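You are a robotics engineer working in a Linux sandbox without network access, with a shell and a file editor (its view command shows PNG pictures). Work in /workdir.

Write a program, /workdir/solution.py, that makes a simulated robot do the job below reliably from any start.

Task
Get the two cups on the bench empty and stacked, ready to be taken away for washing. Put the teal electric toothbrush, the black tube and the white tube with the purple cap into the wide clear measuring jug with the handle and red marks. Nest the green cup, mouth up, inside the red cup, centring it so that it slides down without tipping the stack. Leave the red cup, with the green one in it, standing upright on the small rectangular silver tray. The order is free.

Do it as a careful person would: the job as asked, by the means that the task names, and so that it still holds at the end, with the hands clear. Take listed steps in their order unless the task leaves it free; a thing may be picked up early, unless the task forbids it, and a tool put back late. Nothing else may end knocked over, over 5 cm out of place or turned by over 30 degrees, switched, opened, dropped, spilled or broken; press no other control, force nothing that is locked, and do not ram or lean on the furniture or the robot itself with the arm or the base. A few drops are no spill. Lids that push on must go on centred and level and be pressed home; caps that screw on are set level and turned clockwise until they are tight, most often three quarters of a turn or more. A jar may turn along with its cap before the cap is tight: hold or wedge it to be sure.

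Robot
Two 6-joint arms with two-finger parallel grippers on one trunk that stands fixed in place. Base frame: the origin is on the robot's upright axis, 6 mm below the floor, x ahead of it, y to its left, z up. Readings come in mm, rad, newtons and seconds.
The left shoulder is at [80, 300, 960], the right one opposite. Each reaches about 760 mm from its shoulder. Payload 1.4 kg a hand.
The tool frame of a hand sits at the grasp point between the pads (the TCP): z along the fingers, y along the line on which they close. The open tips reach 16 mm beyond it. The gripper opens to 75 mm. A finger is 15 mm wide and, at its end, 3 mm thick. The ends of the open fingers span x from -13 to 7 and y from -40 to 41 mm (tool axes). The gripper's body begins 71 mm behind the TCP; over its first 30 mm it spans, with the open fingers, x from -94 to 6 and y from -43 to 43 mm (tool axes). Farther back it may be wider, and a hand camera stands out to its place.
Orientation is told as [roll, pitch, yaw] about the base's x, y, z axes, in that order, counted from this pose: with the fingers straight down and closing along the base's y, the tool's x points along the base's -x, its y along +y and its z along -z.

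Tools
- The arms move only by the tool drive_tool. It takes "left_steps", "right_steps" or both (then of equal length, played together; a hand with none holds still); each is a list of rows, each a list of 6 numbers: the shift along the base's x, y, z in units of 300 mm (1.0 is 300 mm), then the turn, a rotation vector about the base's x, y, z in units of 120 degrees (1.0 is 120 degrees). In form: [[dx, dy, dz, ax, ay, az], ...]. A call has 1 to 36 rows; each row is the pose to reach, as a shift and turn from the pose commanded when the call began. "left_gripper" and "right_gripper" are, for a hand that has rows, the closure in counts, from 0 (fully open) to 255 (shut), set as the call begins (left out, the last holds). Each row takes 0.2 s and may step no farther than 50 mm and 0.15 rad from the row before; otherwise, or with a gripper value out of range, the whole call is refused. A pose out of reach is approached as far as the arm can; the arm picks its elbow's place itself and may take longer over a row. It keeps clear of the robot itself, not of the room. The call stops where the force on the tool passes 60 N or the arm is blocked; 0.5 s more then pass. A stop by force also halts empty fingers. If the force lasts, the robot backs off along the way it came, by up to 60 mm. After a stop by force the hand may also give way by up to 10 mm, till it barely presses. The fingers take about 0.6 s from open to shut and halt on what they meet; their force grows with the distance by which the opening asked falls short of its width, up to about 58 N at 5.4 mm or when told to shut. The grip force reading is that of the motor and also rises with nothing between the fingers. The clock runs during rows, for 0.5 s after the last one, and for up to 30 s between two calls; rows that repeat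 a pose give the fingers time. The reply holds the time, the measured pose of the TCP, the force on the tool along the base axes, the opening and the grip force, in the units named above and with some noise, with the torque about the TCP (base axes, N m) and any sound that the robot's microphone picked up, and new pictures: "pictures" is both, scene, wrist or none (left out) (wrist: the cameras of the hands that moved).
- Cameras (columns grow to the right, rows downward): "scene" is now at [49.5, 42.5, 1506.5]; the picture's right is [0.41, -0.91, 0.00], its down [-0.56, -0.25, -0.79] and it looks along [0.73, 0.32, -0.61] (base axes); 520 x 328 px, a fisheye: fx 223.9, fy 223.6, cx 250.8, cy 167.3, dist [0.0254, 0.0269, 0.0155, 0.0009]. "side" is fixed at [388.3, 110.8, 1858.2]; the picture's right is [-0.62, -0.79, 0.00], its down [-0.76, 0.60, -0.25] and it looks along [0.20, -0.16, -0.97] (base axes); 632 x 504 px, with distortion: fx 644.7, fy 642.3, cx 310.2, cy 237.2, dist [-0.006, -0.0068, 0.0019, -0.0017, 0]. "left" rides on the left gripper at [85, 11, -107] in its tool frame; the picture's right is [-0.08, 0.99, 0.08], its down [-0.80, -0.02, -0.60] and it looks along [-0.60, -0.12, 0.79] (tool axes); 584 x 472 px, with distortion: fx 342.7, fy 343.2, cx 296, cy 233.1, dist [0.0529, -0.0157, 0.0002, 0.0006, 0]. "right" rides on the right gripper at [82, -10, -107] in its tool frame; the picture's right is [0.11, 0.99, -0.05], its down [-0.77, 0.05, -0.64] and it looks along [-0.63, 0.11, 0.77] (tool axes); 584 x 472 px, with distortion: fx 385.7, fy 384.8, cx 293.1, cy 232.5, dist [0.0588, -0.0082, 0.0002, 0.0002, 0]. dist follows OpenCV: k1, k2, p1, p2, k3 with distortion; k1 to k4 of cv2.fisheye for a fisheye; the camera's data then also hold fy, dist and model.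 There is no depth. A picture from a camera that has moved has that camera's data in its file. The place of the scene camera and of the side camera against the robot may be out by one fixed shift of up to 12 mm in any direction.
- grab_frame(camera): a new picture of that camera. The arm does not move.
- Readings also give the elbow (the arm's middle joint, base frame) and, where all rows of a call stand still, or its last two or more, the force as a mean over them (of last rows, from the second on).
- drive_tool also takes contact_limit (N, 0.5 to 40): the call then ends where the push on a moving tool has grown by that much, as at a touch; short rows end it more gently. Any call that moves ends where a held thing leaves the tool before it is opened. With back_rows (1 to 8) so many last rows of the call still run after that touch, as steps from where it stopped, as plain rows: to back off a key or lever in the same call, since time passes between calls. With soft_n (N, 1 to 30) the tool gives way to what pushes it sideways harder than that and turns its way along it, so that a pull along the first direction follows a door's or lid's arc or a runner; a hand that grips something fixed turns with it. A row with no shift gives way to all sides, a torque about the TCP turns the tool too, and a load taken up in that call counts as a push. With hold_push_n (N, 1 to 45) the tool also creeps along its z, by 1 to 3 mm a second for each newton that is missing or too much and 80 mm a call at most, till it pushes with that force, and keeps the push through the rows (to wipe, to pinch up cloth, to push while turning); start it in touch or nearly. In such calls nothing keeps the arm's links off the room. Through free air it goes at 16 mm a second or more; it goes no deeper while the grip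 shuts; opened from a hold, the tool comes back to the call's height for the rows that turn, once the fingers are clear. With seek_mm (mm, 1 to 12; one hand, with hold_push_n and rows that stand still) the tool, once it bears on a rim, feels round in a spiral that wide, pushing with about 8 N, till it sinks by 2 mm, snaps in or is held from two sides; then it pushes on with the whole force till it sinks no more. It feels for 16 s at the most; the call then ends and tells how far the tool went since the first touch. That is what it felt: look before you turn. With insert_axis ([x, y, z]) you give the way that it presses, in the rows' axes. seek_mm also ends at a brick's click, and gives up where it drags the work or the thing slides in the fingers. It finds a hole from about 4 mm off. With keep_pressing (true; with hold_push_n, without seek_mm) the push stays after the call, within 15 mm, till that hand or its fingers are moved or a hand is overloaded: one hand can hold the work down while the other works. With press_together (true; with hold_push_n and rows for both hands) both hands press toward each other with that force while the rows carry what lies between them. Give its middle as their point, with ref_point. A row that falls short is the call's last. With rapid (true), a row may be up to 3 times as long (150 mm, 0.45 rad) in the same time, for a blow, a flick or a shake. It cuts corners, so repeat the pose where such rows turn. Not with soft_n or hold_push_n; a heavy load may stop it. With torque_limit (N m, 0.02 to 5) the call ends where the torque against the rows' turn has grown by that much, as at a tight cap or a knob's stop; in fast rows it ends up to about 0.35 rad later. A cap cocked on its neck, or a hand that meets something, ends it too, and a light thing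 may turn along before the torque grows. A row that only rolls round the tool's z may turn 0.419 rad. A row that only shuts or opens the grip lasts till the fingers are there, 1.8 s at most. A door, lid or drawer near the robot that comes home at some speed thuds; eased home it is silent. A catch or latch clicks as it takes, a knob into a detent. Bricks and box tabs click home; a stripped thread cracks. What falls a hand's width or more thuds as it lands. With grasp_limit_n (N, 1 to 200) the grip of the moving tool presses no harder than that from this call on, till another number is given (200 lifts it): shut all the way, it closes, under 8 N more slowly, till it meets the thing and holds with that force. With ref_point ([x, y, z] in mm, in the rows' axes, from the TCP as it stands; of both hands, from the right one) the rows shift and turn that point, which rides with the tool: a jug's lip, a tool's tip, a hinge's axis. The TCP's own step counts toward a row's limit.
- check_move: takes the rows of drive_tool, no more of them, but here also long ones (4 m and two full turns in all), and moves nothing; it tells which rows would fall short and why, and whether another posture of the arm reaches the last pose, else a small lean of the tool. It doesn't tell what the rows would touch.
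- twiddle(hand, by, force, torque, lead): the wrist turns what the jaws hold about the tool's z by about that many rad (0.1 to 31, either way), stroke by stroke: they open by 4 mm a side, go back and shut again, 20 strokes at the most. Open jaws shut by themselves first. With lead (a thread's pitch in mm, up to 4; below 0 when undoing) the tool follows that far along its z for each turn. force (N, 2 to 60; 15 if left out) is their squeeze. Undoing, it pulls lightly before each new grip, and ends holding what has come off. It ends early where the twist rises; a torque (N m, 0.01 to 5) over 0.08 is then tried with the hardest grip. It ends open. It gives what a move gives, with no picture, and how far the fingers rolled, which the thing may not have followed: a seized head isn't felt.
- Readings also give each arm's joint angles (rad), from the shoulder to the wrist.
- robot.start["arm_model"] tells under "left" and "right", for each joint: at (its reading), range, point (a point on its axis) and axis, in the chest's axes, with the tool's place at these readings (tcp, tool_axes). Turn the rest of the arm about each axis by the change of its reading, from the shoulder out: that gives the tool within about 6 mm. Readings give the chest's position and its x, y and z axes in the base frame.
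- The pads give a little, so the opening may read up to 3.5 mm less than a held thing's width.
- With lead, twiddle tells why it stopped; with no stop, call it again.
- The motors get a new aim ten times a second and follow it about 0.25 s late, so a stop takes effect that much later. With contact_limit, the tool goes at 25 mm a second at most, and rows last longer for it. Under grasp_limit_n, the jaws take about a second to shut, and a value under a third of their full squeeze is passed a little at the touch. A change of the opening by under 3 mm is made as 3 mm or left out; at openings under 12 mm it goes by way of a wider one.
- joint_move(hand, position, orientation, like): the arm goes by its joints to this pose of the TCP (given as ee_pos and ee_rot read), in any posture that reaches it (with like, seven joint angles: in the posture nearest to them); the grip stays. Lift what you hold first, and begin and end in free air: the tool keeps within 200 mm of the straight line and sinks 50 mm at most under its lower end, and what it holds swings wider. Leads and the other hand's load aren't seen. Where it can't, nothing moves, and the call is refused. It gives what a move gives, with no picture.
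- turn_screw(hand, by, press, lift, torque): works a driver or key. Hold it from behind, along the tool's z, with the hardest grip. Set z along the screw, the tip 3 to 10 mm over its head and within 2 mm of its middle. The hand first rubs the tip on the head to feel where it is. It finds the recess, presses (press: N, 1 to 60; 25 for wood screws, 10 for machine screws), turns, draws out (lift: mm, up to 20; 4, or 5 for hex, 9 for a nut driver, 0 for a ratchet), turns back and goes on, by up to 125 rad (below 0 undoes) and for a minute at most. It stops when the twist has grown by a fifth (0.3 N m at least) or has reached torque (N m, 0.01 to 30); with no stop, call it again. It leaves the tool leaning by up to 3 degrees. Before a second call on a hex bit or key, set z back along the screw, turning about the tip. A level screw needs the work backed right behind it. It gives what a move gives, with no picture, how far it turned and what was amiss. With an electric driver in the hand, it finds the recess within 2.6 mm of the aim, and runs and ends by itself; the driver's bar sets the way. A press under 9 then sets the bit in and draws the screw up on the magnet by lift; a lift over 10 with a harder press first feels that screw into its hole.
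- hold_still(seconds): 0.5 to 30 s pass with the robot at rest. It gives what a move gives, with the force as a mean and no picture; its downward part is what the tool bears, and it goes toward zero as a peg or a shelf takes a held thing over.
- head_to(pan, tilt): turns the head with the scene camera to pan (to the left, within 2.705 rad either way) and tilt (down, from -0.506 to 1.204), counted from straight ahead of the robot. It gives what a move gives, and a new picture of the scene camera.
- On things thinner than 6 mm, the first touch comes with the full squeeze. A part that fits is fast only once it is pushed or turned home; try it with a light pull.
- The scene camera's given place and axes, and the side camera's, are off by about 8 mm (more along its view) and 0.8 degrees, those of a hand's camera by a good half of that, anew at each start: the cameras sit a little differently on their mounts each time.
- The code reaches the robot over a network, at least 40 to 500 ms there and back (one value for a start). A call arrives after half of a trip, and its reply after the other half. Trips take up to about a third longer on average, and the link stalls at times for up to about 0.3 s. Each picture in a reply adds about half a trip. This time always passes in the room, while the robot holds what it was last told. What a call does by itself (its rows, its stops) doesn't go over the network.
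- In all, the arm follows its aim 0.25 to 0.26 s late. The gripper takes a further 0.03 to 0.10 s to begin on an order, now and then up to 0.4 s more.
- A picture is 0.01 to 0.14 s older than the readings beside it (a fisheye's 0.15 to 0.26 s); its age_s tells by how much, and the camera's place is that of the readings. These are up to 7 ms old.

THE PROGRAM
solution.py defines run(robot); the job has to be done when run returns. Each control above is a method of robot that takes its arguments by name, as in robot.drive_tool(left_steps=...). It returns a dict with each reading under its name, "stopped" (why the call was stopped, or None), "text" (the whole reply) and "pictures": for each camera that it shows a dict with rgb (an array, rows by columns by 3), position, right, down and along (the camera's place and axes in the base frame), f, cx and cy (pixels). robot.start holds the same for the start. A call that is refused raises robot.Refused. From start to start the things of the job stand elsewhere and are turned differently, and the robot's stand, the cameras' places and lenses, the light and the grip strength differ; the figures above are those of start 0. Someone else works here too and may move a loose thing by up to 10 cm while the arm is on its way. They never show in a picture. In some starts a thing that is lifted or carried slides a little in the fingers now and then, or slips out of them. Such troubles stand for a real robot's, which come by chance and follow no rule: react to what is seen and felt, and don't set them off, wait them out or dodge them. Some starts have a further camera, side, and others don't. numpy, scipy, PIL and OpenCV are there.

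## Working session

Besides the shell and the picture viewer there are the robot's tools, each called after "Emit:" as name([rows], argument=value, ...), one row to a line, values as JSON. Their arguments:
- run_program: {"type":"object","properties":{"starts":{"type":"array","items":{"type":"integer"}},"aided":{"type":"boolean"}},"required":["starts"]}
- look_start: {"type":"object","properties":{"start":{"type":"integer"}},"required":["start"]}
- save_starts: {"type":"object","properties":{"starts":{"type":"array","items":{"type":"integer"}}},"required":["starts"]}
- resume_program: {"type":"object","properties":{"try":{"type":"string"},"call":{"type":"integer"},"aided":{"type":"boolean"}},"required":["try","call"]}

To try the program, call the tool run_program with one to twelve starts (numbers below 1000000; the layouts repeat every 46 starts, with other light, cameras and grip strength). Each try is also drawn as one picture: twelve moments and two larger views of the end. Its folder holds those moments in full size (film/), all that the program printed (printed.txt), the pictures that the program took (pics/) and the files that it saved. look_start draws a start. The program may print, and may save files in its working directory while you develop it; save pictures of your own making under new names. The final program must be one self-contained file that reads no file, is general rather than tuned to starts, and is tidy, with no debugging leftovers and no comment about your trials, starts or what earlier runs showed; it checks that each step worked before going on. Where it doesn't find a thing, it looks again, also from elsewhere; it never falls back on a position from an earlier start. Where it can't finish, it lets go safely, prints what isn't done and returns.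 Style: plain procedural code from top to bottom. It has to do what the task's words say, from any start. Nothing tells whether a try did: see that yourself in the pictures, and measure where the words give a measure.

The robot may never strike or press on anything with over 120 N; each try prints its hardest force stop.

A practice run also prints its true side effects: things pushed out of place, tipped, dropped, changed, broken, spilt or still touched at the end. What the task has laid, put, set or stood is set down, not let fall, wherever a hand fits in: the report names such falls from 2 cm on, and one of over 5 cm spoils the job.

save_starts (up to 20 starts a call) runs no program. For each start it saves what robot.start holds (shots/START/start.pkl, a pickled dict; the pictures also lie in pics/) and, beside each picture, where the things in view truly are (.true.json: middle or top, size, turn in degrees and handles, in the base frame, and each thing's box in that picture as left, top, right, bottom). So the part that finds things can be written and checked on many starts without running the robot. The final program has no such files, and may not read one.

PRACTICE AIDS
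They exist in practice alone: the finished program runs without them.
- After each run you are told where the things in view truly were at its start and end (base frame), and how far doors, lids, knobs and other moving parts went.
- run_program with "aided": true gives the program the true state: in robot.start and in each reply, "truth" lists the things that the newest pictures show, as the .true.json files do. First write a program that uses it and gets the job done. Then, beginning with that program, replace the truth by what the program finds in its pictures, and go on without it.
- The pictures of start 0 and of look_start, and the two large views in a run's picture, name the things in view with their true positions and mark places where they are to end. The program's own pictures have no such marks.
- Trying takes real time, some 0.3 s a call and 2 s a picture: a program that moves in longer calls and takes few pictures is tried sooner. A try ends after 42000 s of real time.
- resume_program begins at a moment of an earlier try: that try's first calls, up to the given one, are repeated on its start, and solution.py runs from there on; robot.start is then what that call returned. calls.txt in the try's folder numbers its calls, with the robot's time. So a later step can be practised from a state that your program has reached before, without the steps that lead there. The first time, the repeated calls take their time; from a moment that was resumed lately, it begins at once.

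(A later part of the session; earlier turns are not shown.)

```bash
cd /workdir && cat parts/3_pictures.py parts/4_find.py
```

```text
# ---------------------------------------------------------------- pictures

def make_view(hand, picture):
    """A hand camera's picture, with the state of both arms when it was taken."""
    told = shift(picture["position"])
    told[:3, :3] = Rotation.from_matrix(np.array([picture[k] for k in ("right", "down", "along")]).T).as_matrix()
    return {"hand": hand, "rgb": np.ascontiguousarray(picture["rgb"], np.uint8),
            "lens": np.array([[picture["f"], 0, picture["cx"]], [0, picture.get("fy", picture["f"]), picture["cy"]],
                              [0, 0, 1]], float),
            "dist": np.array(picture.get("dist", np.zeros(5)), float),
            "mount": np.linalg.inv(forward(hand, arms[hand]["joints"])) @ told,
            "way": arms[hand]["way"], "arms": {h: (arm["joints"], arm["gap"]) for h, arm in arms.items()}}


def camera_pose(view):
    hand = view["hand"]
    return tool_at(hand, view["arms"][hand][0], view["way"]) @ nudged(view["mount"], arms[hand]["errors"][6:12])


def project(view, points):
    """Pixels and depths of points in the base frame."""
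    x, y, depth = np.moveaxis((points - view["pose"][:3, 3]) @ view["pose"][:3, :3], -1, 0)
    x, y = x / np.maximum(depth, 5), y / np.maximum(depth, 5)
    k1, k2, p1, p2, k3 = view["dist"]
    r2 = np.minimum(x * x + y * y, 2)
    radial = 1 + r2 * (k1 + r2 * (k2 + r2 * k3)) + 2 * (p1 * y + p2 * x)
    (fx, _, cx), (_, fy, cy), _ = view["lens"]
    return np.stack([cx + fx * (x * radial + p2 * r2), cy + fy * (y * radial + p1 * r2)], -1), depth


def sample(image, pixels):
    """Image values at a two-dimensional array of pixels; zero outside the image."""
    return cv2.remap(image, pixels.astype(np.float32), None, cv2.INTER_LINEAR)


def draw_depth(view, depth_map, pieces):
    """The depth map with these convex pieces drawn in, each at its mean depth."""
    drawn = np.full(depth_map.shape, 1e4, np.float32)
    for pixels, depth in sorted((project(view, piece) for piece in pieces), key=lambda shown: -shown[1].mean()):
        if depth.min() > 10:
            hull = cv2.convexHull(np.int32(pixels.round()))
            cv2.fillConvexPoly(drawn, hull, depth.mean())
            cv2.polylines(drawn, [hull], True, depth.mean(), 5)
    return np.minimum(depth_map, drawn)


def cover(view, name):
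    """Depth map of all that may hide the named thing: the arms and the other opaque things."""
    pieces = [apply(pose, np.r_[ring(other, low[0], 16), ring(other, high[0], 16)])
              for other, pose in poses.items() if other != name and other not in CLEAR
              for low, high in zip(SECTIONS[other], SECTIONS[other][1:])]
    return draw_depth(view, view["depth"], pieces)


def in_sight(depth_map, pixels, depth):
    rows, columns = depth_map.shape
    x, y = np.moveaxis(np.int32(pixels.round()), -1, 0)
    inside = (depth > 30) & (x > 2) & (y > 2) & (x < columns - 3) & (y < rows - 3)
    return inside & (depth < depth_map[y * inside, x * inside] - 15)


def ramp(value, low, high):
    return np.clip((value - low) / (high - low), 0, 1)


def white_balance(views):
    """Channel gains that make the brightest unclipped parts of these pictures grey."""
    pixels = np.concatenate([view["rgb"][::4, ::4].reshape(-1, 3) for view in views])
    pixels = pixels[pixels.max(1) < 250]
    white = pixels[pixels.min(1) >= np.percentile(pixels.min(1), 98)].mean(0)
    return np.float32(white.mean() / white)


def develop(view):
    """Add to a view its true camera pose, its colour maps, its edge map and the depth map of the arms."""
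    hand = view["hand"]
    view["pose"] = camera_pose(view)
    image = cv2.GaussianBlur(np.float32(view["rgb"]), (0, 0), 0.7) * arms[hand]["gains"]
    hue, saturation, value = cv2.split(cv2.cvtColor(image / 255, cv2.COLOR_RGB2HSV))

    def near(middle, width):
        return ramp(np.abs((hue - middle + 180) % 360 - 180), width + 5, width - 5)

    vivid = ramp(saturation, 0.15, 0.28) * ramp(saturation * value, 0.03, 0.07)
    view["colours"] = np.uint8(255 * np.stack([
        near(357, 17) * ramp(saturation, 0.5, 0.7) * vivid, near(105, 50) * vivid, near(187, 32) * vivid,
        ramp(value, 0.42, 0.26) * ramp(saturation * value, 0.18, 0.1),
        ramp(saturation, 0.3, 0.15) * ramp(value, 0.4, 0.55), near(300, 42) * vivid], -1))

    # Edge strength against its surroundings, with the edge's direction as a doubled angle.
    dx, dy = (cv2.Scharr(image, -1, *order, scale=1 / 32) for order in ((1, 0), (0, 1)))
    xx, xy, yy = (cv2.GaussianBlur((a * b).mean(2), (0, 0), 0.7) for a, b in ((dx, dx), (dx, dy), (dy, dy)))
    scale = cv2.dilate(xx + yy, np.ones((5, 5))) + 2 + 2 * np.percentile(xx + yy, 30)
    view["edges"] = np.stack([(xx - yy) / scale, 2 * xy / scale], -1).astype(np.float32)

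    pieces = arm_pieces(hand, *view["arms"][hand])[:7] + arm_pieces(OTHER[hand], *view["arms"][OTHER[hand]])
    view["depth"] = draw_depth(view, np.full(image.shape[:2], 1e4, np.float32), pieces)
    return view


def doubled(direction):
    """Cosine and sine of twice the angle of a direction, which is the same for its opposite."""
    x, y = np.moveaxis(unit(direction), -1, 0)
    return np.stack([x * x - y * y, 2 * x * y], -1)


def match_features(views):
    """Features seen in two views: the numbers of both views, and both rays in the cameras' frames."""
    sift = cv2.SIFT_create(contrastThreshold=0.02, enable_precise_upscale=True)
    rays, looks = [], []
    for view in views:
        points, look = sift.detectAndCompute(cv2.cvtColor(view["rgb"], cv2.COLOR_RGB2GRAY), None)
        flat = cv2.undistortPoints(np.array([[point.pt] for point in points]), view["lens"], view["dist"])[:, 0]
        rays.append(np.c_[flat, np.ones(len(flat))])
        looks.append(np.sqrt(look / look.sum(1, keepdims=True)))
    matches = []
    for i, j in itertools.combinations(range(len(views)), 2):
        unlike = 1 - looks[i] @ looks[j].T
        best = unlike.argmin(1)
        first, second = np.partition(unlike, 1, 1)[:, :2].T
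        mutual = unlike.argmin(0)[best] == np.arange(len(best))
        on_gripper = norm(rays[i] - rays[j][best]) < 0.006
        good = mutual & (first < 0.6 * second) & ~on_gripper
        if good.sum() < 12:
            continue
        a, b = rays[i][good], rays[j][best[good]]
        agree = np.flatnonzero(cv2.findEssentialMat(a[:, :2], b[:, :2], np.eye(3), cv2.RANSAC, 0.999, 0.003, 200)[1])
        if len(agree) >= 12:
            matches.append((np.full(len(agree), i), np.full(len(agree), j), unit(a[agree]), unit(b[agree])))
    return [np.concatenate(column) for column in zip(*matches)]


def calibrate(views):
    """Find the errors of joints, camera mounts and shoulders at which matched rays meet. Tells how many do."""
    first, second, first_rays, second_rays = match_features(views)
    spread = np.array([0.011, 0.009, 0.011, 0.04, 0.03, 0.04, 0.005, 0.005, 0.005, 3, 3, 3.5, 10, 4, 6])

    def misses(guess):
        arms["left"]["errors"], arms["right"]["errors"] = guess.reshape(2, -1) * spread
        cameras = np.array([camera_pose(view) for view in views])
        a = np.einsum("nij,nj->ni", cameras[first, :3, :3], first_rays)
        b = np.einsum("nij,nj->ni", cameras[second, :3, :3], second_rays)
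        baseline = cameras[first, :3, 3] - cameras[second, :3, 3]
        plane = np.cross(a, baseline)
        return views[0]["lens"][0, 0] * (plane * b).sum(1) / np.hypot(norm(plane), norm(np.cross(b, baseline)))

    guess = np.zeros(2 * len(spread))
    identity = np.eye(len(guess))
    for pixels in (20, 12, 8, 5, 3, 2, 1.5, 1, 0.7):
        miss = misses(guess)
        slopes = np.array([(misses(guess + 1e-3 * axis) - miss) / 1e-3 for axis in identity])
        for _ in range(8):
            weighted = slopes / (pixels ** 2 + miss ** 2) ** 1.5
            step = -np.linalg.solve(weighted @ slopes.T + identity, weighted @ miss + guess)
            guess, miss = guess + step, miss + step @ slopes
    return (np.abs(misses(guess)) < 1).sum()


# ---------------------------------------------------------------- finding things

def measure_outline(name, pose, view, depth_map, reach):
    """Seek the true edge across each visible outline point, about reach mm either way.

    Gives the points, their normals, the mm to the edge, its weight, and the visible and the matching length.
    """
    points, normals, tangents, colours = outline(name, pose, view["pose"][:3, 3])
    (pixels, outward, along), depths = project(view, np.array([points, points + normals, points + tangents]))
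    seen = in_sight(depth_map, pixels, depths[0])
    if seen.sum() < 6:
        return None
    outward, along, pixels, colours = (outward - pixels)[seen], (along - pixels)[seen], pixels[seen], colours[seen]
    pixel = 1 / np.median(norm(outward))
    reach = max(reach, 1.3 * pixel)
    offsets = np.linspace(-2.5, 2.5, 2 * int(3.5 * reach / pixel) + 1) * reach
    line = pixels[:, None] + offsets[:, None] * outward[:, None]
    strength = np.maximum(-(sample(view["edges"], line) * doubled(along)[:, None]).sum(-1), 0)
    if colours[0] >= 0:
        beside = 2.5 * unit(outward)[:, None]
        within, beyond = (sample(view["colours"], line + side * beside)[np.arange(len(line)), :, colours] / 255
                          for side in (-1, 1))
        strength *= np.sqrt((0.1 + 0.9 * within) * (1 - 0.7 * beyond))
    belief = strength ** 3 * np.exp(-0.5 * (offsets / reach) ** 2) + 1e-6
    offset = belief @ offsets / belief.sum(1)
    variance = belief @ offsets ** 2 / belief.sum(1) - offset ** 2
    length = norm(along) * pixel
    weight = np.minimum(length / 6, 1) * ramp(belief.max(1), 0, 0.3) / (variance + pixel ** 2)
    on_edge = strength[:, np.abs(offsets) <= pixel].max(1)
    return points[seen], normals[seen], offset, weight, length.sum(), length @ on_edge


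def fit(name, start, views, freedom, reach=6.0):
    """Fit a thing's outline to the views; freedom is how far (degrees, mm) it is expected to turn and shift.

    Each view may be off by a small shift of its own. Gives the pose, and a score from 0 to 1.
    """
    views = [view for view in views if measure_outline(name, start, view, view["depth"], 0)]
    depth_maps = [cover(view, name) for view in views]
    slack = [0.3 + distance(view["pose"], start) / 500 for view in views]
    stiffness = 1 / np.r_[np.radians(freedom[:3]), freedom[3:], np.repeat(slack, 3)] ** 2
    state = np.zeros(len(stiffness))
    for stage in (1, 0.8, 0.6, 0.45, 0.3, 0.2, 0.1, 0):
        pose = nudged(start, state)
        matrix, vector, visible, matching = np.diag(stiffness), -stiffness * state, 0, 0
        for k, (view, depth_map) in enumerate(zip(views, depth_maps)):
            own = slice(6 + 3 * k, 9 + 3 * k)
            found = measure_outline(name, shift(state[own]) @ pose, view, depth_map, stage * reach)
            if found:
                points, normals, offset, weight, length, matched = found
                slopes = np.zeros((len(points), len(state)))
                slopes[:, :3] = np.cross(points - pose[:3, 3], normals)
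                slopes[:, 3:6] = slopes[:, own] = normals
                matrix += slopes.T * weight @ slopes
                vector += slopes.T * weight @ offset
                visible, matching = visible + length, matching + matched
        state += np.linalg.solve(matrix, vector)
    return nudged(start, state), matching / (visible + 40)


def slice_evidence(views, depth_maps, grid):
    """Over a level grid of points: the mean colour maps and the mean edge, turned into the grid's plane."""
    total, count = np.zeros(grid.shape[:2] + (len(COLOURS) + 2,), np.float32), np.ones(grid.shape[:2])
    for view, depth_map in zip(views, depth_maps):
        pixels, depth = project(view, grid)
        seen = in_sight(depth_map, pixels, depth)
        edge = sample(cv2.GaussianBlur(view["edges"], (0, 0), 1), pixels)[seen]
        angle = np.arctan2(edge[:, 1], edge[:, 0]) / 2
        normal = np.c_[np.cos(angle), np.sin(angle)]
        normal = np.stack([(np.gradient(pixels, axis=k)[seen] * normal).sum(1) for k in (0, 1)], -1)
        total[seen] += np.c_[sample(view["colours"], pixels)[seen] / 255, norm(edge)[:, None] * doubled(normal)]
        count += seen
    return total / np.float32(count[..., None])


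def probes(name, attitude):
    """Points of a thing so turned, each with the evidence expected there: its colours, and edges on its top."""
    channels = np.eye(len(COLOURS) + 2)
    found = []
    if tilt(attitude) < 1 and name != BRUSH:
        rim = apply(attitude, ring(name, height(name), 32))
        edges = -doubled((np.roll(rim, 1, 0) - np.roll(rim, -1, 0))[:, :2]) @ channels[-2:]
        found += list(zip(rim, edges / len(rim)))
    if colour_at(name, 0) >= 0:
        for z in np.array([0.07, 0.35, 0.6, 0.9]) * height(name):
            colour, (length, width) = channels[colour_at(name, z)], half_axes(name, z)
            middle = (attitude @ [0, 0, z, 1])[:3]
            for side in ([1, 0, 0], [-1, 0, 0], [0, 1, 0], [0, -1, 0]):
                found.append((middle + 0.7 * width * np.array(side), colour / 16))
                found.append((middle + (length + 12) * np.array(side), -colour / 24))
    return found


def search(name, views, attitudes, area, count=4):
    """The likeliest poses of a thing in the area, with one of these attitudes (which include its height)."""
    cell, border = 2.5, 90 if tilt(attitudes[0]) > 1 else 36
    xs, ys = (np.arange(low - cell * border, high + cell * border, cell) for low, high in (area[:2], area[2:]))
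    depth_maps = [cover(view, name) for view in views]
    slices = {}
    scores = np.zeros((len(attitudes), len(xs) - 2 * border, len(ys) - 2 * border), np.float32)
    for score, attitude in zip(scores, attitudes):
        for point, expected in probes(name, attitude):
            z = round(point[2])
            if z not in slices:
                grid = np.stack(np.meshgrid(xs, ys, [z], indexing="ij"), -1)[:, :, 0]
                slices[z] = np.moveaxis(slice_evidence(views, depth_maps, grid), -1, 0).copy()
            i, j = border + np.int32(np.round(point[:2] / cell))
            for k in np.flatnonzero(expected):
                score += expected[k] * slices[z][k, i:i + score.shape[0], j:j + score.shape[1]]
    found = []
    for _ in range(count):
        k, i, j = np.unravel_index(scores.argmax(), scores.shape)
        found.append((scores[k, i, j], shift([xs[i + border], ys[j + border], 0]) @ attitudes[k]))
        scores[:, max(i - 5, 0):i + 6, max(j - 5, 0):j + 6] = -1
    return [pose for score, pose in found if score >= 0.6 * found[0][0]]


def standing(name, z):
    """The attitudes in which a thing can stand at this height."""
    step = {TRAY: 4, BLACK: 15, WHITE: 15}.get(name, 180)
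    return shift([0, 0, z]) @ turn("z", np.radians(np.arange(0, 180, step)))


def best_fit(name, starts, views, freedom):
    return max((fit(name, start, views, freedom) for start in starts), key=lambda result: result[1], default=(None, 0))


def find_handle(views):
    """The pose of the jug's handle: where, round the jug, its outline matches best."""
    depth_maps = [cover(view, HANDLE) for view in views]

    def score(pose):
        found = [measure_outline(HANDLE, pose, view, depth_map, 0) for view, depth_map in zip(views, depth_maps)]
        return sum(one[5] for one in found if one) / (200 + sum(one[4] for one in found if one))

    return max(poses[JUG] @ turn("z", np.radians(np.arange(0, 360, 1.5))) @ shift([HANDLE_REACH, 0, 0]), key=score)
```

```bash
cd /workdir && cat parts/5_plan.py
```

```text
# ---------------------------------------------------------------- planning

def skin(corners, spacing):
    """Points all over a piece that has eight corners."""
    grid = corners.reshape(2, 2, 2, 3)
    for axis in range(3):
        low, high = np.moveaxis(grid, axis, 0)
        grid = np.linspace(low, high, 1 + max(round(norm(high - low).max() / spacing), 1), axis=axis)
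    outside = np.ones(grid.shape[:3], bool)
    outside[1:-1, 1:-1, 1:-1] = False
    return grid[outside]


def hand_balls(gap):
    """The hand as small balls: their centres in the tool frame, and their radii."""
    skins = [skin(piece, spacing) for piece, spacing in zip(hand_pieces(gap), [4, 4, 9, 9] + [16] * 6)]
    return np.concatenate(skins), np.repeat([0, 0, 2, 2] + [8] * 6, [len(points) for points in skins])


def arm_balls(hand, joints):
    """Centres of the large balls that cover an arm from the hand up."""
    points, tool = chain(hand, joints + joint_error(hand, joints))
    on_hand = np.array([[-10, 0, -20], [-60, 0, -70], [60, 0, -110], [0, 0, -80], [-48, 0, -130]])
    links = [np.linspace(points[..., k + 1, :], points[..., k, :], count, False, axis=-2)
             for k, count in ((2, 2), (1, 5), (0, 4))]
    return np.concatenate([apply(tool, on_hand)] + links, -2)


def clearance(points, radii, names):
    """The least gap between a set of balls and the bench or the named things; it may be one of many sets."""
    gaps = np.minimum(points[..., 2] - room["bench"], radii + FAR)
    for name in names:
        offsets = points - (poses[name] @ [0, 0, height(name) / 2, 1])[:3]
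        near = np.einsum("...i,...i", offsets, offsets) < (90 + FAR + radii) ** 2
        gaps[near] = np.minimum(gaps[near], gap_to(name, poses[name], points[near]))
    return (gaps - radii).min(-1)


def others(name):
    return [other for other in poses if other != name]


def arm_clearance(hand, joints, other_joints):
    """For each posture of an arm, its least gap with its load to the things and to the other arm's postures."""
    arm = arms[hand]
    points, radii = hand_balls(arm["gap"])
    if arm["held"]:
        load = np.concatenate([ring(arm["held"], z, 16) for z in np.linspace(0, height(arm["held"]), 12)])
        points, radii = np.r_[points, apply(np.linalg.inv(arm["hold"]), load)], np.r_[radii, np.zeros(len(load))]
    balls = arm_balls(hand, joints)
    other_balls = arm_balls(OTHER[hand], other_joints).reshape(-1, 3)
    return np.min([clearance(apply(tool_at(hand, joints), points), radii, others(arm["held"])),
                   clearance(balls[:, 5:], ARM_RADIUS, others(arm["held"])),
                   KDTree(other_balls).query(balls)[0].min(1) - 2 * ARM_RADIUS - 15,
                   norm(balls[..., :2]).min(1) - ARM_RADIUS - TRUNK_RADIUS], 0)


def joint_line(start, end, step):
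    return np.linspace(start, end, 2 + int(norm((end - start) * JOINT_LEVER) / step))


def route(hand, goal):
    """Postures through which the arm gets to the goal with room to spare, or None."""
    start = arms[hand]["joints"]
    line = forward(hand, np.linspace(start, goal, 5))
    inward = unit(([60, 300 * HANDS[hand], 0] - line[:, :3, 3]) * [1, 1, 0])
    detours = inverse(hand, np.array([shift(up * UP + back * inward) @ line
                                      for up in (0, 40, 90, 150, 220) for back in (0, 50, 110, 190)]))
    nodes = np.r_[[start, goal], detours[joint_room(detours) > 0.04]]
    costs = 60 + norm((nodes[:, None] - nodes) * JOINT_LEVER)
    checked = set()
    while len(checked) < 1500:
        totals, following = dijkstra(costs, indices=1, return_predecessors=True)
        if totals[0] > 1e5:
            break
        path = [0]
        while path[-1] != 1:
            path.append(following[path[-1]])
        legs = set(zip(path, path[1:])) - checked
        if not legs:
            return nodes[path[1:]]
        for i, j in legs:
            gaps = arm_clearance(hand, joint_line(nodes[i], nodes[j], 15)[1:], arms[OTHER[hand]]["joints"])
            costs[i, j] = costs[j, i] = costs[i, j] + 400 * (ramp(gaps, 35, 0) ** 3).sum() + 1e5 * (gaps.min() < 0)
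            checked |= {(i, j), (j, i)}
    return None


def viewpoints(hand, point, other_joints, eyes, count):
    """Postures from which an arm sees the point well, from other sides than these eyes do."""
    heading, pitch, roll, reach = np.array(list(itertools.product(
        range(-120, 121, 12), range(30, 80, 12), range(0, 360, 30), (230, 280, 340, 410, 490, 580, 680)))).T
    cameras = shift(point) @ pointing(heading, pitch, roll) @ shift(-reach[:, None] * UP)
    joints = joints_for(hand, cameras @ np.linalg.inv(arms[hand]["mount"]))
    balls = arm_balls(hand, joints)[:, :7]
    usable = (joint_room(joints) > 0.08) & (balls[..., 2].min(1) > room["bench"] + 170)
    usable &= (np.abs(balls[..., 1]).max(1) < 520) & (balls[..., 0].min(1) > 180)
    joints, places = joints[usable], cameras[usable, :3, 3]
    sight = np.linspace(point + 80 * unit(places - point), places, 14, axis=1)
    past_arm = KDTree(arm_balls(OTHER[hand], other_joints[-1])).query(sight)[0].min(1) - ARM_RADIUS
    costs = (100 * ramp(arm_clearance(hand, joints, other_joints), 45, 0)
             + ramp(clearance(sight, 0, [name for name in poses if name not in CLEAR]), 25, 0) + ramp(past_arm, 25, 0))

    def knowledge(eye):
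        ray = unit(eye - point)
        return (np.eye(3) - ray[..., None] * ray[..., None, :]) / norm(eye - point)[..., None, None] ** 2

    known = sum((knowledge(eye) for eye in eyes), np.eye(3) / 1500 ** 2)
    chosen = [arms[hand]["joints"]]
    for _ in range(count):
        doubt = np.trace(np.linalg.inv(known + knowledge(places)), axis1=1, axis2=2)
        best = np.argmin(costs + np.log(doubt) + 0.05 * norm(joints - chosen[-1]))
        chosen.append(joints[best])
        known += knowledge(places[best])
        costs += ramp(norm(unit(places - point) - unit(places[best] - point)), 0.6, 0.1)
    return chosen[1:]


def holds(name):
    """Ways to hold a thing: the tool's pose in its frame, the width between the fingers, and a cost."""
    found = []
    for pitch in range(30, 76 if name in CUPS else 101, 5):
        sine, cosine = np.sin(np.radians(pitch)), np.cos(np.radians(pitch))
        if name in CUPS:
            # The inner finger spans a chord of the rim; the outer one meets the wall at the chord's middle.
            radius = half_axes(name, height(name))[0]
            taper = (radius - SECTIONS[name][1][1]) / height(name)
            depth = min(PINCH_DEPTH[name], 40 * cosine / sine)
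            chord = 10 * cosine + depth * sine / cosine
            width = WALL + chord ** 2 / (8 * radius)
            ahead, z = chord / 2 - 16 * sine - 6 * cosine, height(name) - depth + 4 * sine + 16 * cosine
            found += [(shift([ahead, side * (radius - width / 2), z]) @ turn("x", -side * taper) @ pointing(0, pitch),
                       width, (max(pitch - 50, 0) / 12) ** 2) for side in (1, -1)]
        else:
            for z, cost in GRIP_HEIGHTS[name].items():
                length, width = half_axes(name, z)
                found.append((shift(z * UP) @ pointing(0, pitch), 2 * width, cost))
                if length > width:
                    found.append((shift(z * UP) @ pointing(90, pitch), 2 * length, cost))
    return found


def spins(name):
    """Turns about its axis that leave a thing (nearly) alike, each with a cost."""
    if name in TUBES:
        angles = np.array([0, -8, 8, -16, 16, -26, 26])
        return turn("z", np.radians(np.r_[angles, angles + 180])), np.tile(angles / 10, 2) ** 2
    return turn("z", np.radians(np.arange(0, 360, 8))), np.zeros(45)


def opening(width, spare):
    return min(width + spare, FULL_GAP)


def container_at(name, pose):
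    """The cup, jug or tray in which the lower end of a thing with this pose is, or None."""
    ends = apply(pose, np.array([0 * UP, height(name) * UP]))
    low = ends[ends[:, 2].argmin()]
    for other in (GREEN, RED, JUG, TRAY)[{GREEN: 1, RED: 2, JUG: 3, TRAY: 4}.get(name, 0):]:
        x, y, z = apply(np.linalg.inv(poses[other]), low[None])[0]
        length, width = half_axes(other, height(other))
        within = max(abs(x) / length, abs(y) / width) if other == TRAY else np.hypot(x, y) / width
        if within < 1 and -15 < z < height(other):
            return other
    return None


def lifted(hand, name, pose):
    """A thing's pose, or each of several like ones, raised clear of what it stands in or on."""
    first = pose.reshape(-1, 4, 4)[0]
    container = container_at(name, first)
    rim = poses[container][2, 3] + height(container) if container else room["bench"] + 15
    place = shift(pose[..., :3, 3])
    raised = shift(pose[..., :3, 3] * [1, 1, 0] + (rim + 20 + height(name) * max(-first[2, 2], 0)) * UP)
    if name == WHITE and container == JUG:
        # The hand must be steep to reach into the jug, but flatter to reach above it: so the tube goes in aslant.
        outward = turn("z", np.arctan2(first[1, 3] - 300 * HANDS[hand], first[0, 3]))
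        raised = raised @ outward @ turn("y", -0.3) @ outward.T
    return raised @ np.linalg.inv(place) @ pose


def access_costs(name, hand, hold, gap, places, groups, thinning):
    """How awkward it is to hold a thing at each of these poses, with the ways back and up; infinite if it can't be."""
    tools = places @ hold
    ways = np.array([tools, tools @ STANDOFF, lifted(hand, name, places) @ hold])
    spare = joint_room(joints_for(hand, ways)).min(0)
    costs = np.where(spare > 0.015, 0.15 / np.maximum(spare, 0.015), np.inf)
    points, radii = (values[::thinning] for values in hand_balls(gap))
    ways = np.array([tools, (2 * tools + ways[1]) / 3, ways[1], (2 * tools + ways[2]) / 3])
    for names in groups:
        usable = np.isfinite(costs)
        gaps = clearance(apply(ways[:, usable], points), radii, names).min(0)
        costs[usable] += np.where(gaps > 0.5, 12 / np.maximum(gaps, 0.5), np.inf)
    return costs


def best_access(name, hand, hold, gap, places, costs, groups):
    """The least cost of holding a thing at any of these poses, with that pose's own cost, and its number."""
    bounds = costs + access_costs(name, hand, hold, gap, places, groups, 11)
    best = (np.inf, 0)
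    for some in np.array_split(np.argsort(bounds), 1 + len(bounds) // 12):
        if bounds[some[0]] < best[0] - 0.3:
            best = min(best, *zip(costs[some] + access_costs(name, hand, hold, gap, places[some], groups, 1), some))
    return best


def spots_in_jug(name):
    """Spots on the jug's floor for a thing, each with the least gap there once all that is to come is in too."""
    to_come = [name] + [other for other in CONTENTS if other != name and not is_done(other)]
    angles = np.radians(np.arange(0, 360, 12))
    spots = np.concatenate([shift(poses[JUG][:3, 3]) @ turn("z", angles) @ shift([0, reach, FLOOR[JUG]])
                            for reach in (16, 20, 24)])
    feet = spots[:, :3, 3]
    free = clearance(feet[:, None] + np.arange(30, 220, 8)[:, None] * UP, 0, set(poses) - set(to_come))
    choices = [(spot, SECTIONS[other][1][1]) for spot, other in zip(np.ix_(*[range(len(feet))] * len(to_come)), to_come)]
    gaps = [free[spot] - radius for spot, radius in choices]
    gaps += [norm(feet[a] - feet[b]) - r - s for (a, r), (b, s) in itertools.combinations(choices, 2)]
    return spots, np.min(np.broadcast_arrays(*gaps), 0).reshape(len(feet), -1).max(1)


def goals(name):
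    """Poses at which a thing may be let go so that it ends where it belongs, each with a cost."""
    if name == RED:
        along = np.arange(-24, 25, 8)
        spots, costs, falls = poses[TRAY] @ shift(box(along, [0], [FLOOR[TRAY]])), (along / 22) ** 2, np.zeros(1)
    elif name == GREEN:
        over_rim = height(RED) + 2.5 + PINCH_DEPTH[GREEN] - height(GREEN)
        spots, costs, falls = poses[RED] @ shift([over_rim * UP]), np.zeros(1), np.zeros(1)
    else:
        spots, gaps = spots_in_jug(name)
        roomy = gaps > gaps.max() - 4
        spots, costs, falls = spots[roomy], gaps.max() - gaps[roomy], np.arange(0, 31 if name == WHITE else 1, 5)
    turns, turn_costs = spins(name)
    targets = shift(falls[:, None, None, None] * UP) @ spots[:, None] @ turns
    return targets.reshape(-1, 4, 4), ((falls[:, None, None] / 9) ** 3 + costs[:, None] + 0.2 * turn_costs).ravel()


def is_done(name):
    pose = poses[name]
    if name in CONTENTS:
        return container_at(name, pose) == JUG
    seat = {RED: TRAY, GREEN: RED}[name]
    return container_at(name, pose) == seat and tilt(pose) < 6 and pose[2, 3] < poses[seat][2, 3] + 30


def best_pick(name, hand, hold, width):
    """The cost of taking a thing with this hold, and the spin about its axis at which that goes best."""
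    turns, costs = spins(name)
    cost, best = best_access(name, hand, hold, opening(width, GRASP_SPARE), poses[name] @ turns, costs,
                             [others(name), [name]])
    return cost, turns[best]


def best_place(name, hand, hold, width, targets, costs):
    """The cost of setting down a thing so held, and the target at which that goes best."""
    cost, best = best_access(name, hand, hold, opening(width, RELEASE_SPARE), targets, costs, [others(name)])
    return cost, targets[best]


def free_spots(name):
    """Spots on the bench, amid the things but well away from each, that are near to both arms."""
    feet = np.concatenate([apply(pose, ring(other, 0, 8)) for other, pose in poses.items() if other != HANDLE])
    spots = box(np.arange(*SEARCH_AREA[:2], 25), np.arange(*SEARCH_AREA[2:], 25), [room["bench"]])
    rims = spots[:, None] + ring(name, 0, 8)
    usable = (Delaunay(feet[:, :2]).find_simplex(rims[..., :2]) >= 0).all(1)
    for other in others(name):
        column = spots[:, None] + np.arange(5, 200, 15)[:, None] * UP
        usable &= gap_to(other, poses[other], column).min(1) > half_axes(name, 0)[0] + 25
    spots = spots[usable]
    return spots[np.argsort(np.hypot(spots[:, 0] - 60, np.abs(spots[:, 1]) + 300))[:24]]


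def plan_move(name):
    """The best way to bring a thing to its place, or else to a stop from which it can be brought there."""
    targets = goals(name)
    options = [(hand, hold, width) for hand in HANDS for hold, width, _ in holds(name)]
    hold_costs = np.array([cost for _ in HANDS for _, _, cost in holds(name)])
    picks = np.array([best_pick(name, *option)[0] for option in options])
    places = np.array([best_place(name, *option, *targets)[0] for option in options])
    totals, stop = hold_costs + picks + places, None
    spots = free_spots(name)
    if len(spots) and totals.min() > picks.min() + places.min() + STOP_COST:
        turns, turn_costs = spins(name)
        stops = (shift(spots[:, None]) @ standing(name, 0)[::2]).reshape(-1, 4, 4)
        there = hold_costs[:, None] + np.array([
            access_costs(name, hand, hold, opening(width, GRASP_SPARE), stops[:, None] @ turns[turn_costs == 0],
                         [others(name)], 11).min(1) for hand, hold, width in options])
        detours = picks[:, None] + there + STOP_COST + (there + places[:, None]).min(0)
        if detours.min() < totals.min():
            totals, stop = detours.min(1), (stops[detours.min(0).argmin()] @ turns, turn_costs)
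    hand, hold, width = options[totals.argmin()]
    return {"cost": totals.min(), "hand": hand, "hold": best_pick(name, hand, hold, width)[1] @ hold, "width": width,
            "stop": stop}
```

```bash
cd /workdir && cat parts/6_move.py parts/7_act.py dev/wrap.py dev/build.sh
```

```text
# ---------------------------------------------------------------- moving

def read(reply):
    for hand, arm in arms.items():
        told = shift(reply[f"{hand}_ee_pos"])
        told[:3, :3] = Rotation.from_euler("xyz", reply[f"{hand}_ee_rot"]).as_matrix() * [-1, 1, -1]
        arm["joints"], arm["gap"] = inverse(hand, told), reply[f"{hand}_finger_gap"]
        if arm["held"]:
            poses[arm["held"]] = tool_now(hand) @ np.linalg.inv(arm["hold"])


def drive(robot, hand, path, **options):
    """Send an arm through these joint readings, one to a row. Tells whether it got through."""
    arm = arms[hand]
    for first in range(0, len(path), 36):
        rows, began = [], arm["aim"]
        for joints in path[first:first + 36]:
            arm["way"] = np.clip(arm["way"] + (joints - arm["goal"]) / 0.003, -1, 1)
            arm["goal"], arm["aim"] = joints, forward(hand, joints + arm["lead"] + FRICTION * arm["way"])
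            step = step_between(began, arm["aim"])
            rows.append(np.r_[step[3:] / 300, np.degrees(step[:3]) / 120].tolist())
        reply = robot.drive_tool(**{f"{hand}_steps": rows}, **options)
        read(reply)
        if reply["stopped"] or "out of reach" in reply["text"]:
            arm.update(goal=arm["joints"], aim=forward(hand, arm["joints"]), lead=np.zeros(6))
            return False
    return True


def eased(start, end, speed):
    """Shares of the way between two postures, one to a row, with a soft start and end; speed is in mm a row."""
    count = 3 + int(1.6 * norm((end - start) * JOINT_LEVER) / speed)
    return (1 - np.cos(np.linspace(0, np.pi, count)[1:, None])) / 2


def swing(robot, hand, postures):
    """Go by the joints through these postures."""
    corners = [arms[hand]["goal"], *postures]
    speed = 24 if arms[hand]["held"] else 27
    path = [start + (end - start) * eased(start, end, speed) for start, end in zip(corners, corners[1:])]
    return drive(robot, hand, [*np.concatenate(path), corners[-1]])


def travel(robot, hand, goal):
    postures = route(hand, goal)
    return postures is not None and swing(robot, hand, postures)


def settle(robot, hand, tolerance=1.0):
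    """Correct the command until the soft joints have got to their goal."""
    arm = arms[hand]
    point = np.linalg.inv(arm["hold"]) if arm["held"] else np.eye(4)
    for _ in range(4):
        if distance(forward(hand, arm["goal"]) @ point, forward(hand, arm["joints"]) @ point) < tolerance:
            break
        miss = np.clip(arm["goal"] - arm["joints"], -0.02, 0.02)
        arm["way"] = np.clip(arm["way"] + miss / 0.004, -1, 1)
        arm["lead"] = arm["lead"] + 0.8 * miss
        drive(robot, hand, [arm["goal"]] * 2)


def glide(robot, hand, tool, speed=14):
    """Take the tool to this pose along a straight line."""
    start = tool_at(hand, arms[hand]["goal"])
    shares = eased(arms[hand]["goal"], joints_for(hand, tool), speed)
    path = joints_for(hand, np.array([nudged(start, step) for step in shares * step_between(start, tool)]))
    return joint_room(path).min() > 0 and drive(robot, hand, [*path, path[-1]])


def set_fingers(robot, hand, gap, force=200):
    counts = round(255 * (1 - gap / FULL_GAP))
    drive(robot, hand, [arms[hand]["goal"]] * 7, grasp_limit_n=force, **{f"{hand}_gripper": counts})


# ---------------------------------------------------------------- looking

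def snap(robot, hand):
    return make_view(hand, robot.grab_frame(camera=hand)["pictures"][hand])


def survey(robot):
    """Calibrate the arms from a round of pictures by each, and find the bench and the things in them."""
    for named in (RAISED, HOME):
        for hand in HANDS:
            swing(robot, hand, [posture(hand, named)])
    views = []
    for hand, arm in arms.items():
        for named in SURVEY:
            swing(robot, hand, [posture(hand, named)])
            views.append(snap(robot, hand))
        swing(robot, hand, [posture(hand, HOME)])
        arm["gains"] = white_balance(views[-len(SURVEY):])
    calibrate(views)
    for view in views:
        develop(view)
        arms[view["hand"]]["mount"] = nudged(view["mount"], arms[view["hand"]]["errors"][6:12])
    starts = [search(RED, views[::2], standing(RED, z), SEARCH_AREA, 1)[0] for z in BENCH_HEIGHTS]
    room["bench"] = best_fit(RED, starts, views, freedom(RED, 0.01))[0][2, 3]
    for name in THINGS:
        locate(name, views, SEARCH_AREA)
    room["bench"] = np.median([pose[2, 3] for pose in poses.values()])


def locate(name, views, area):
    """Seek a thing all over an area, however it may stand or lie. Tells whether it was found."""
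    for attitudes in [standing(name, room["bench"] + (5 if name in (BRUSH, BLACK) else 0))]:
        pose, score = fit_resting(name, search(name, views, attitudes, area), views)
        if score > SURE[name]:
            poses[name] = pose
            if name == JUG:
                poses[HANDLE] = find_handle(views)
            return True
    return False


def freedom(name, lean):
    return lean, lean, 20 if name in (*TUBES, TRAY) else 0.01, 20, 20, 5


def fit_resting(name, starts, views):
    """Fit a thing that is not held. It is taken to stand upright unless it clearly leans."""
    pose, score = best_fit(name, starts, views, freedom(name, 0.01 if name in CLEAR else 2))
    if tilt(pose) > 4:
        return pose, score
    upright = shift((pose @ [0, 0, height(name) / 2, 1])[:3] - height(name) / 2 * UP)
    return fit(name, upright @ turn("z", np.arctan2(pose[1, 0], pose[0, 0])), views, freedom(name, 0.01), 3)


def watch(robot, hand, point, count, coming=(), eyes=()):
    """Pictures of a point by one arm from several sides, out of the way of the other arm's coming postures."""
    corners = [arms[OTHER[hand]]["joints"], *coming]
    other_joints = np.concatenate([np.linspace(a, b, 6) for a, b in zip(corners, corners[1:] + corners[-1:])])
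    for joints in viewpoints(hand, point, other_joints, eyes, count):
        travel(robot, hand, joints)
        yield


def look(robot, hands):
    return [develop(snap(robot, hand)) for hand in hands]


def middle(name):
    return (poses[name] @ [0, 0, height(name) / 2, 1])[:3]


def find_again(robot, name):
    """Look for a thing round where it was, with ever more pictures."""
    point, views = middle(name), []
    for reach in (130, 300):
        for hand in HANDS:
            if not arms[hand]["held"]:
                for _ in watch(robot, hand, point, 3, eyes=[view["pose"][:3, 3] for view in views]):
                    views += look(robot, [hand])
        if locate(name, views, np.repeat(point[:2], 2) + [-reach, reach] * 2):
            return True
    raise RuntimeError(f"the {name} can't be found")


def check_things(robot, views, names):
    """Refit these things to the views. Tells whether all were where they had been; else they are sought anew."""
    lost = []
    for name in names:
        pose, score = fit_resting(name, [poses[name]], views)
        if score < SURE[name]:
            lost.append(name)
            continue
        if name == JUG:
            poses[HANDLE] = pose @ np.linalg.inv(poses[JUG]) @ poses[HANDLE]
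        poses[name] = pose
    for name in lost:
        find_again(robot, name)
    return not lost


# ---------------------------------------------------------------- the job

def arrive(robot, hand, tools, point, count):
    """Bring a hand to the first of these tool poses, and take pictures of the point with both hands."""
    postures = joints_for(hand, np.array(tools))
    views = []
    eye = (tools[0] @ arms[hand]["mount"])[:3, 3]
    for _ in watch(robot, OTHER[hand], point, count, [*postures, postures[0]], [eye]):
        if not views and not travel(robot, hand, postures[0]):
            raise RuntimeError(f"the {hand} arm finds no free way")
        views += look(robot, [OTHER[hand]])
    return views + look(robot, [hand])


def pick_up(robot, name, plan):
    """Take hold of a thing and lift it clear. Tells whether the hand has it."""
    hand, hold, width = plan["hand"], plan["hold"], plan["width"]
    arm = arms[hand]
    planned = poses[name] @ hold
    above = lifted(hand, name, poses[name]) @ hold
    set_fingers(robot, hand, opening(width, GRASP_SPARE))
    views = arrive(robot, hand, [planned @ STANDOFF, planned, above], (planned[:3, 3] + middle(name)) / 2, 1)
    if not check_things(robot, views, [name]) or distance(poses[name] @ hold, planned) > 8:
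        return False
    grasp = poses[name] @ hold
    glide(robot, hand, grasp @ shift(-25 * UP))
    settle(robot, hand, 2)
    glide(robot, hand, grasp, 10)
    settle(robot, hand)
    set_fingers(robot, hand, 0, GRIP_FORCE[name])
    arm.update(held=name, hold=np.linalg.inv(poses[name]) @ tool_now(hand))
    glide(robot, hand, lifted(hand, name, poses[name]) @ hold)
    settle(robot, hand, 4)
    return True


def check_hold(hand, views):
    """Refit how the held thing sits in the hand. Tells whether it is still there."""
    arm = arms[hand]
    name, tool = arm["held"], tool_now(hand)
    starts = [tool @ turn("y", angle) @ np.linalg.inv(arm["hold"]) for angle in (0, -0.12, 0.12)]
    pose, score = best_fit(name, starts, views, freedom(name, 10))
    if score > SURE[name]:
        poses[name], arm["hold"] = pose, np.linalg.inv(pose) @ tool
    return score > SURE[name]


def put_down(robot, name, plan):
    """Carry the held thing over its place, line it up there by sight, set it down and draw back."""
    hand, width = plan["hand"], plan["width"]
    arm = arms[hand]
    seat = [] if plan["stop"] else [SEATS[name]]
    seat += [other for other in CONTENTS if other != name and container_at(other, poses[other]) in seat]
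    for count in (2, 0):
        cost, target = best_place(name, hand, arm["hold"], width, *(plan["stop"] or goals(name)))
        if not np.isfinite(cost):
            raise RuntimeError(f"the {name} can't be set down")
        hover = lifted(hand, name, target)
        if count:
            views = arrive(robot, hand, [hover @ arm["hold"], target @ arm["hold"]], hover[:3, 3] - 20 * UP, count)
            check_hold(hand, views)
            check_things(robot, views, seat)
    travel(robot, hand, joints_for(hand, hover @ arm["hold"]))
    glide(robot, hand, shift(-10 * UP) @ hover @ arm["hold"])
    settle(robot, hand)
    check_hold(hand, look(robot, HANDS))
    glide(robot, hand, shift(8 * UP) @ target @ arm["hold"])
    settle(robot, hand)
    glide(robot, hand, target @ arm["hold"], 5)
    check_hold(hand, look(robot, HANDS))
    arm["held"] = None
    set_fingers(robot, hand, opening(width, RELEASE_SPARE))
    poses[name][2, 3] = poses[seat[0]][2, 3] + FLOOR[seat[0]] if seat else room["bench"]
    glide(robot, hand, tool_now(hand) @ STANDOFF)
    set_fingers(robot, hand, FULL_GAP)
    check_things(robot, look(robot, HANDS), [name] + seat[1:])


def run(robot):
    for hand in HANDS:
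        arms[hand] = {"errors": np.zeros(15), "way": np.zeros(6), "lead": np.zeros(6), "held": None}
    poses.clear()
    read(robot.start)
    for hand, arm in arms.items():
        arm.update(goal=arm["joints"], aim=forward(hand, arm["joints"]))
    survey(robot)
    for _ in range(10):
        to_do = [name for name in SEATS if not is_done(name)]
        if not to_do:
            break
        plan = plan_move(to_do[0])
        if not np.isfinite(plan["cost"]):
            raise RuntimeError("no plan")
        if pick_up(robot, to_do[0], plan):
            put_down(robot, to_do[0], plan)
    for hand in HANDS:
        travel(robot, hand, posture(hand, HOME))


# ================================================================ development wrapper
import pickle, time, traceback
np.set_printoptions(precision=1, suppress=True, linewidth=200)
_TN={'electric toothbrush':BRUSH,'face wash tube':BLACK,'hair gel tube':WHITE,'rinse mug':GREEN,'red cup':RED,'measuring jug':JUG,'jewellery tray':TRAY}
_T={};_LOG=[]
def _keep(name,kw,r):
    _LOG.append((name,kw,{**r,'pictures':{c:{**p,'rgb':cv2.imencode('.png',np.asarray(p['rgb']))[1]} for c,p in (r.get('pictures') or {}).items()}}))
    for t in r.get('truth') or []:
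        if t['name'] in _TN: _T[_TN[t['name']]]=t
class _Robot:
    def __init__(s,r): s.r=r;s.start=r.start;s.Refused=r.Refused;_keep('start',{},r.start)
    def __getattr__(s,n):
        def call(**kw):
            r=getattr(s.r,n)(**kw);_keep(n,kw,r)
            if r.get('stopped') or 'reach' in r['text']: print(len(_LOG)-1,'STOP',r.get('stopped'),[l for l in r['text'].split('\n') if 'reach' in l or 'force' in l])
            return r
        return call
def _err(n,p):
    c=(p@[0,0,height(n)/2,1])[:3];s=f'{n[:5]} {c} tilt {tilt(p):.1f}'
    if n in _T:
        t=_T[n];d=c-t['centre']
        if n==JUG: d[:2]+=14*np.array([np.cos(np.radians(t['yaw'])),np.sin(np.radians(t['yaw']))])
        s+=f" err {d-room.get('_g',0)} ttilt {t['tilt']}"
        if n in TUBES: s+=f" dyaw {(np.degrees(np.arctan2(p[1,0],p[0,0]))-t['yaw']+90)%180-90:.0f}"
    return s
def _desc(T):
    z=T[:3,2];return f"{T[:3,3]} h{np.degrees(np.arctan2(z[1],z[0])):.0f} p{np.degrees(np.arccos(-z[2])):.0f}"
_depth=[0]
def _trace(fn,after):
    f=globals()[fn]
    def g(*a,**k):
        _depth[0]+=fn in('best_fit','fit_resting')
        try: r=f(*a,**k)
        finally: _depth[0]-=fn in('best_fit','fit_resting')
        s=after(r,*a)
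        if s: print(f'{len(_LOG)-1} [{time.process_time():.0f}] {fn}',s)
        return r
    globals()[fn]=g
def _gauge(r,*a):
    if RED in _T and RED in poses and GREEN in poses: room['_g']=np.mean([middle(n)-_T[n]['centre'] for n in CUPS],0)
    return f"bench {room['bench']:.1f} gauge {room.get('_g')}"
_trace('calibrate',lambda r,v:str(r))
_trace('survey',_gauge)
for _f in('best_fit','fit_resting'): _trace(_f,lambda r,n,s,v,*a:not _depth[0] and f'{_err(n,r[0])} score {r[1]:.2f} moved {distance(r[0],s[0]):.1f} views {len(v)}')
_trace('plan_move',lambda r,n:f"======== {n} {r['hand']} cost {r['cost']:.1f} width {r['width']:.0f} {_desc(poses[n]@r['hold'])} stop {r['stop'] and r['stop'][0][0][:2,3]}")
_trace('set_fingers',lambda r,rb,h,g,*a:g<74 and f"{h} {g:.0f} -> {arms[h]['gap']} F {_LOG[-1][2][h+'_grip_force']}")
def _miss(r,rb,h,*a):
    e=step_between(forward(h,arms[h]['goal']),forward(h,arms[h]['joints']))
    return (r is False or norm(e[3:])>(1.5 if r is None else 6)) and f"{h} {r} miss {e[3:]} {np.degrees(e[:3])} lead {np.degrees(arms[h]['lead'])} F {_LOG[-1][2].get(h+'_ft_force')}"
for _f in('settle','glide','travel'): _trace(_f,_miss)
_trace('check_hold',lambda r,h,v:f"{r} gap {arms[h]['gap']} hold {_desc(arms[h]['hold'])}")
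_run=run
def run(robot):
    _T.clear();_LOG.clear();room.clear()
    try: _run(_Robot(robot))
    except Exception: print(traceback.format_exc())
    finally:
        if '_REPLAY' not in globals(): pickle.dump(_LOG,open('log.pkl','wb'))
#!/bin/bash
# build.sh [final]
cd /workdir; cat parts/*.py > solution.py; [ "$1" = final ] || cat dev/wrap.py >> solution.py; python3 -c "exec(open('solution.py').read())" && wc -l solution.py
```

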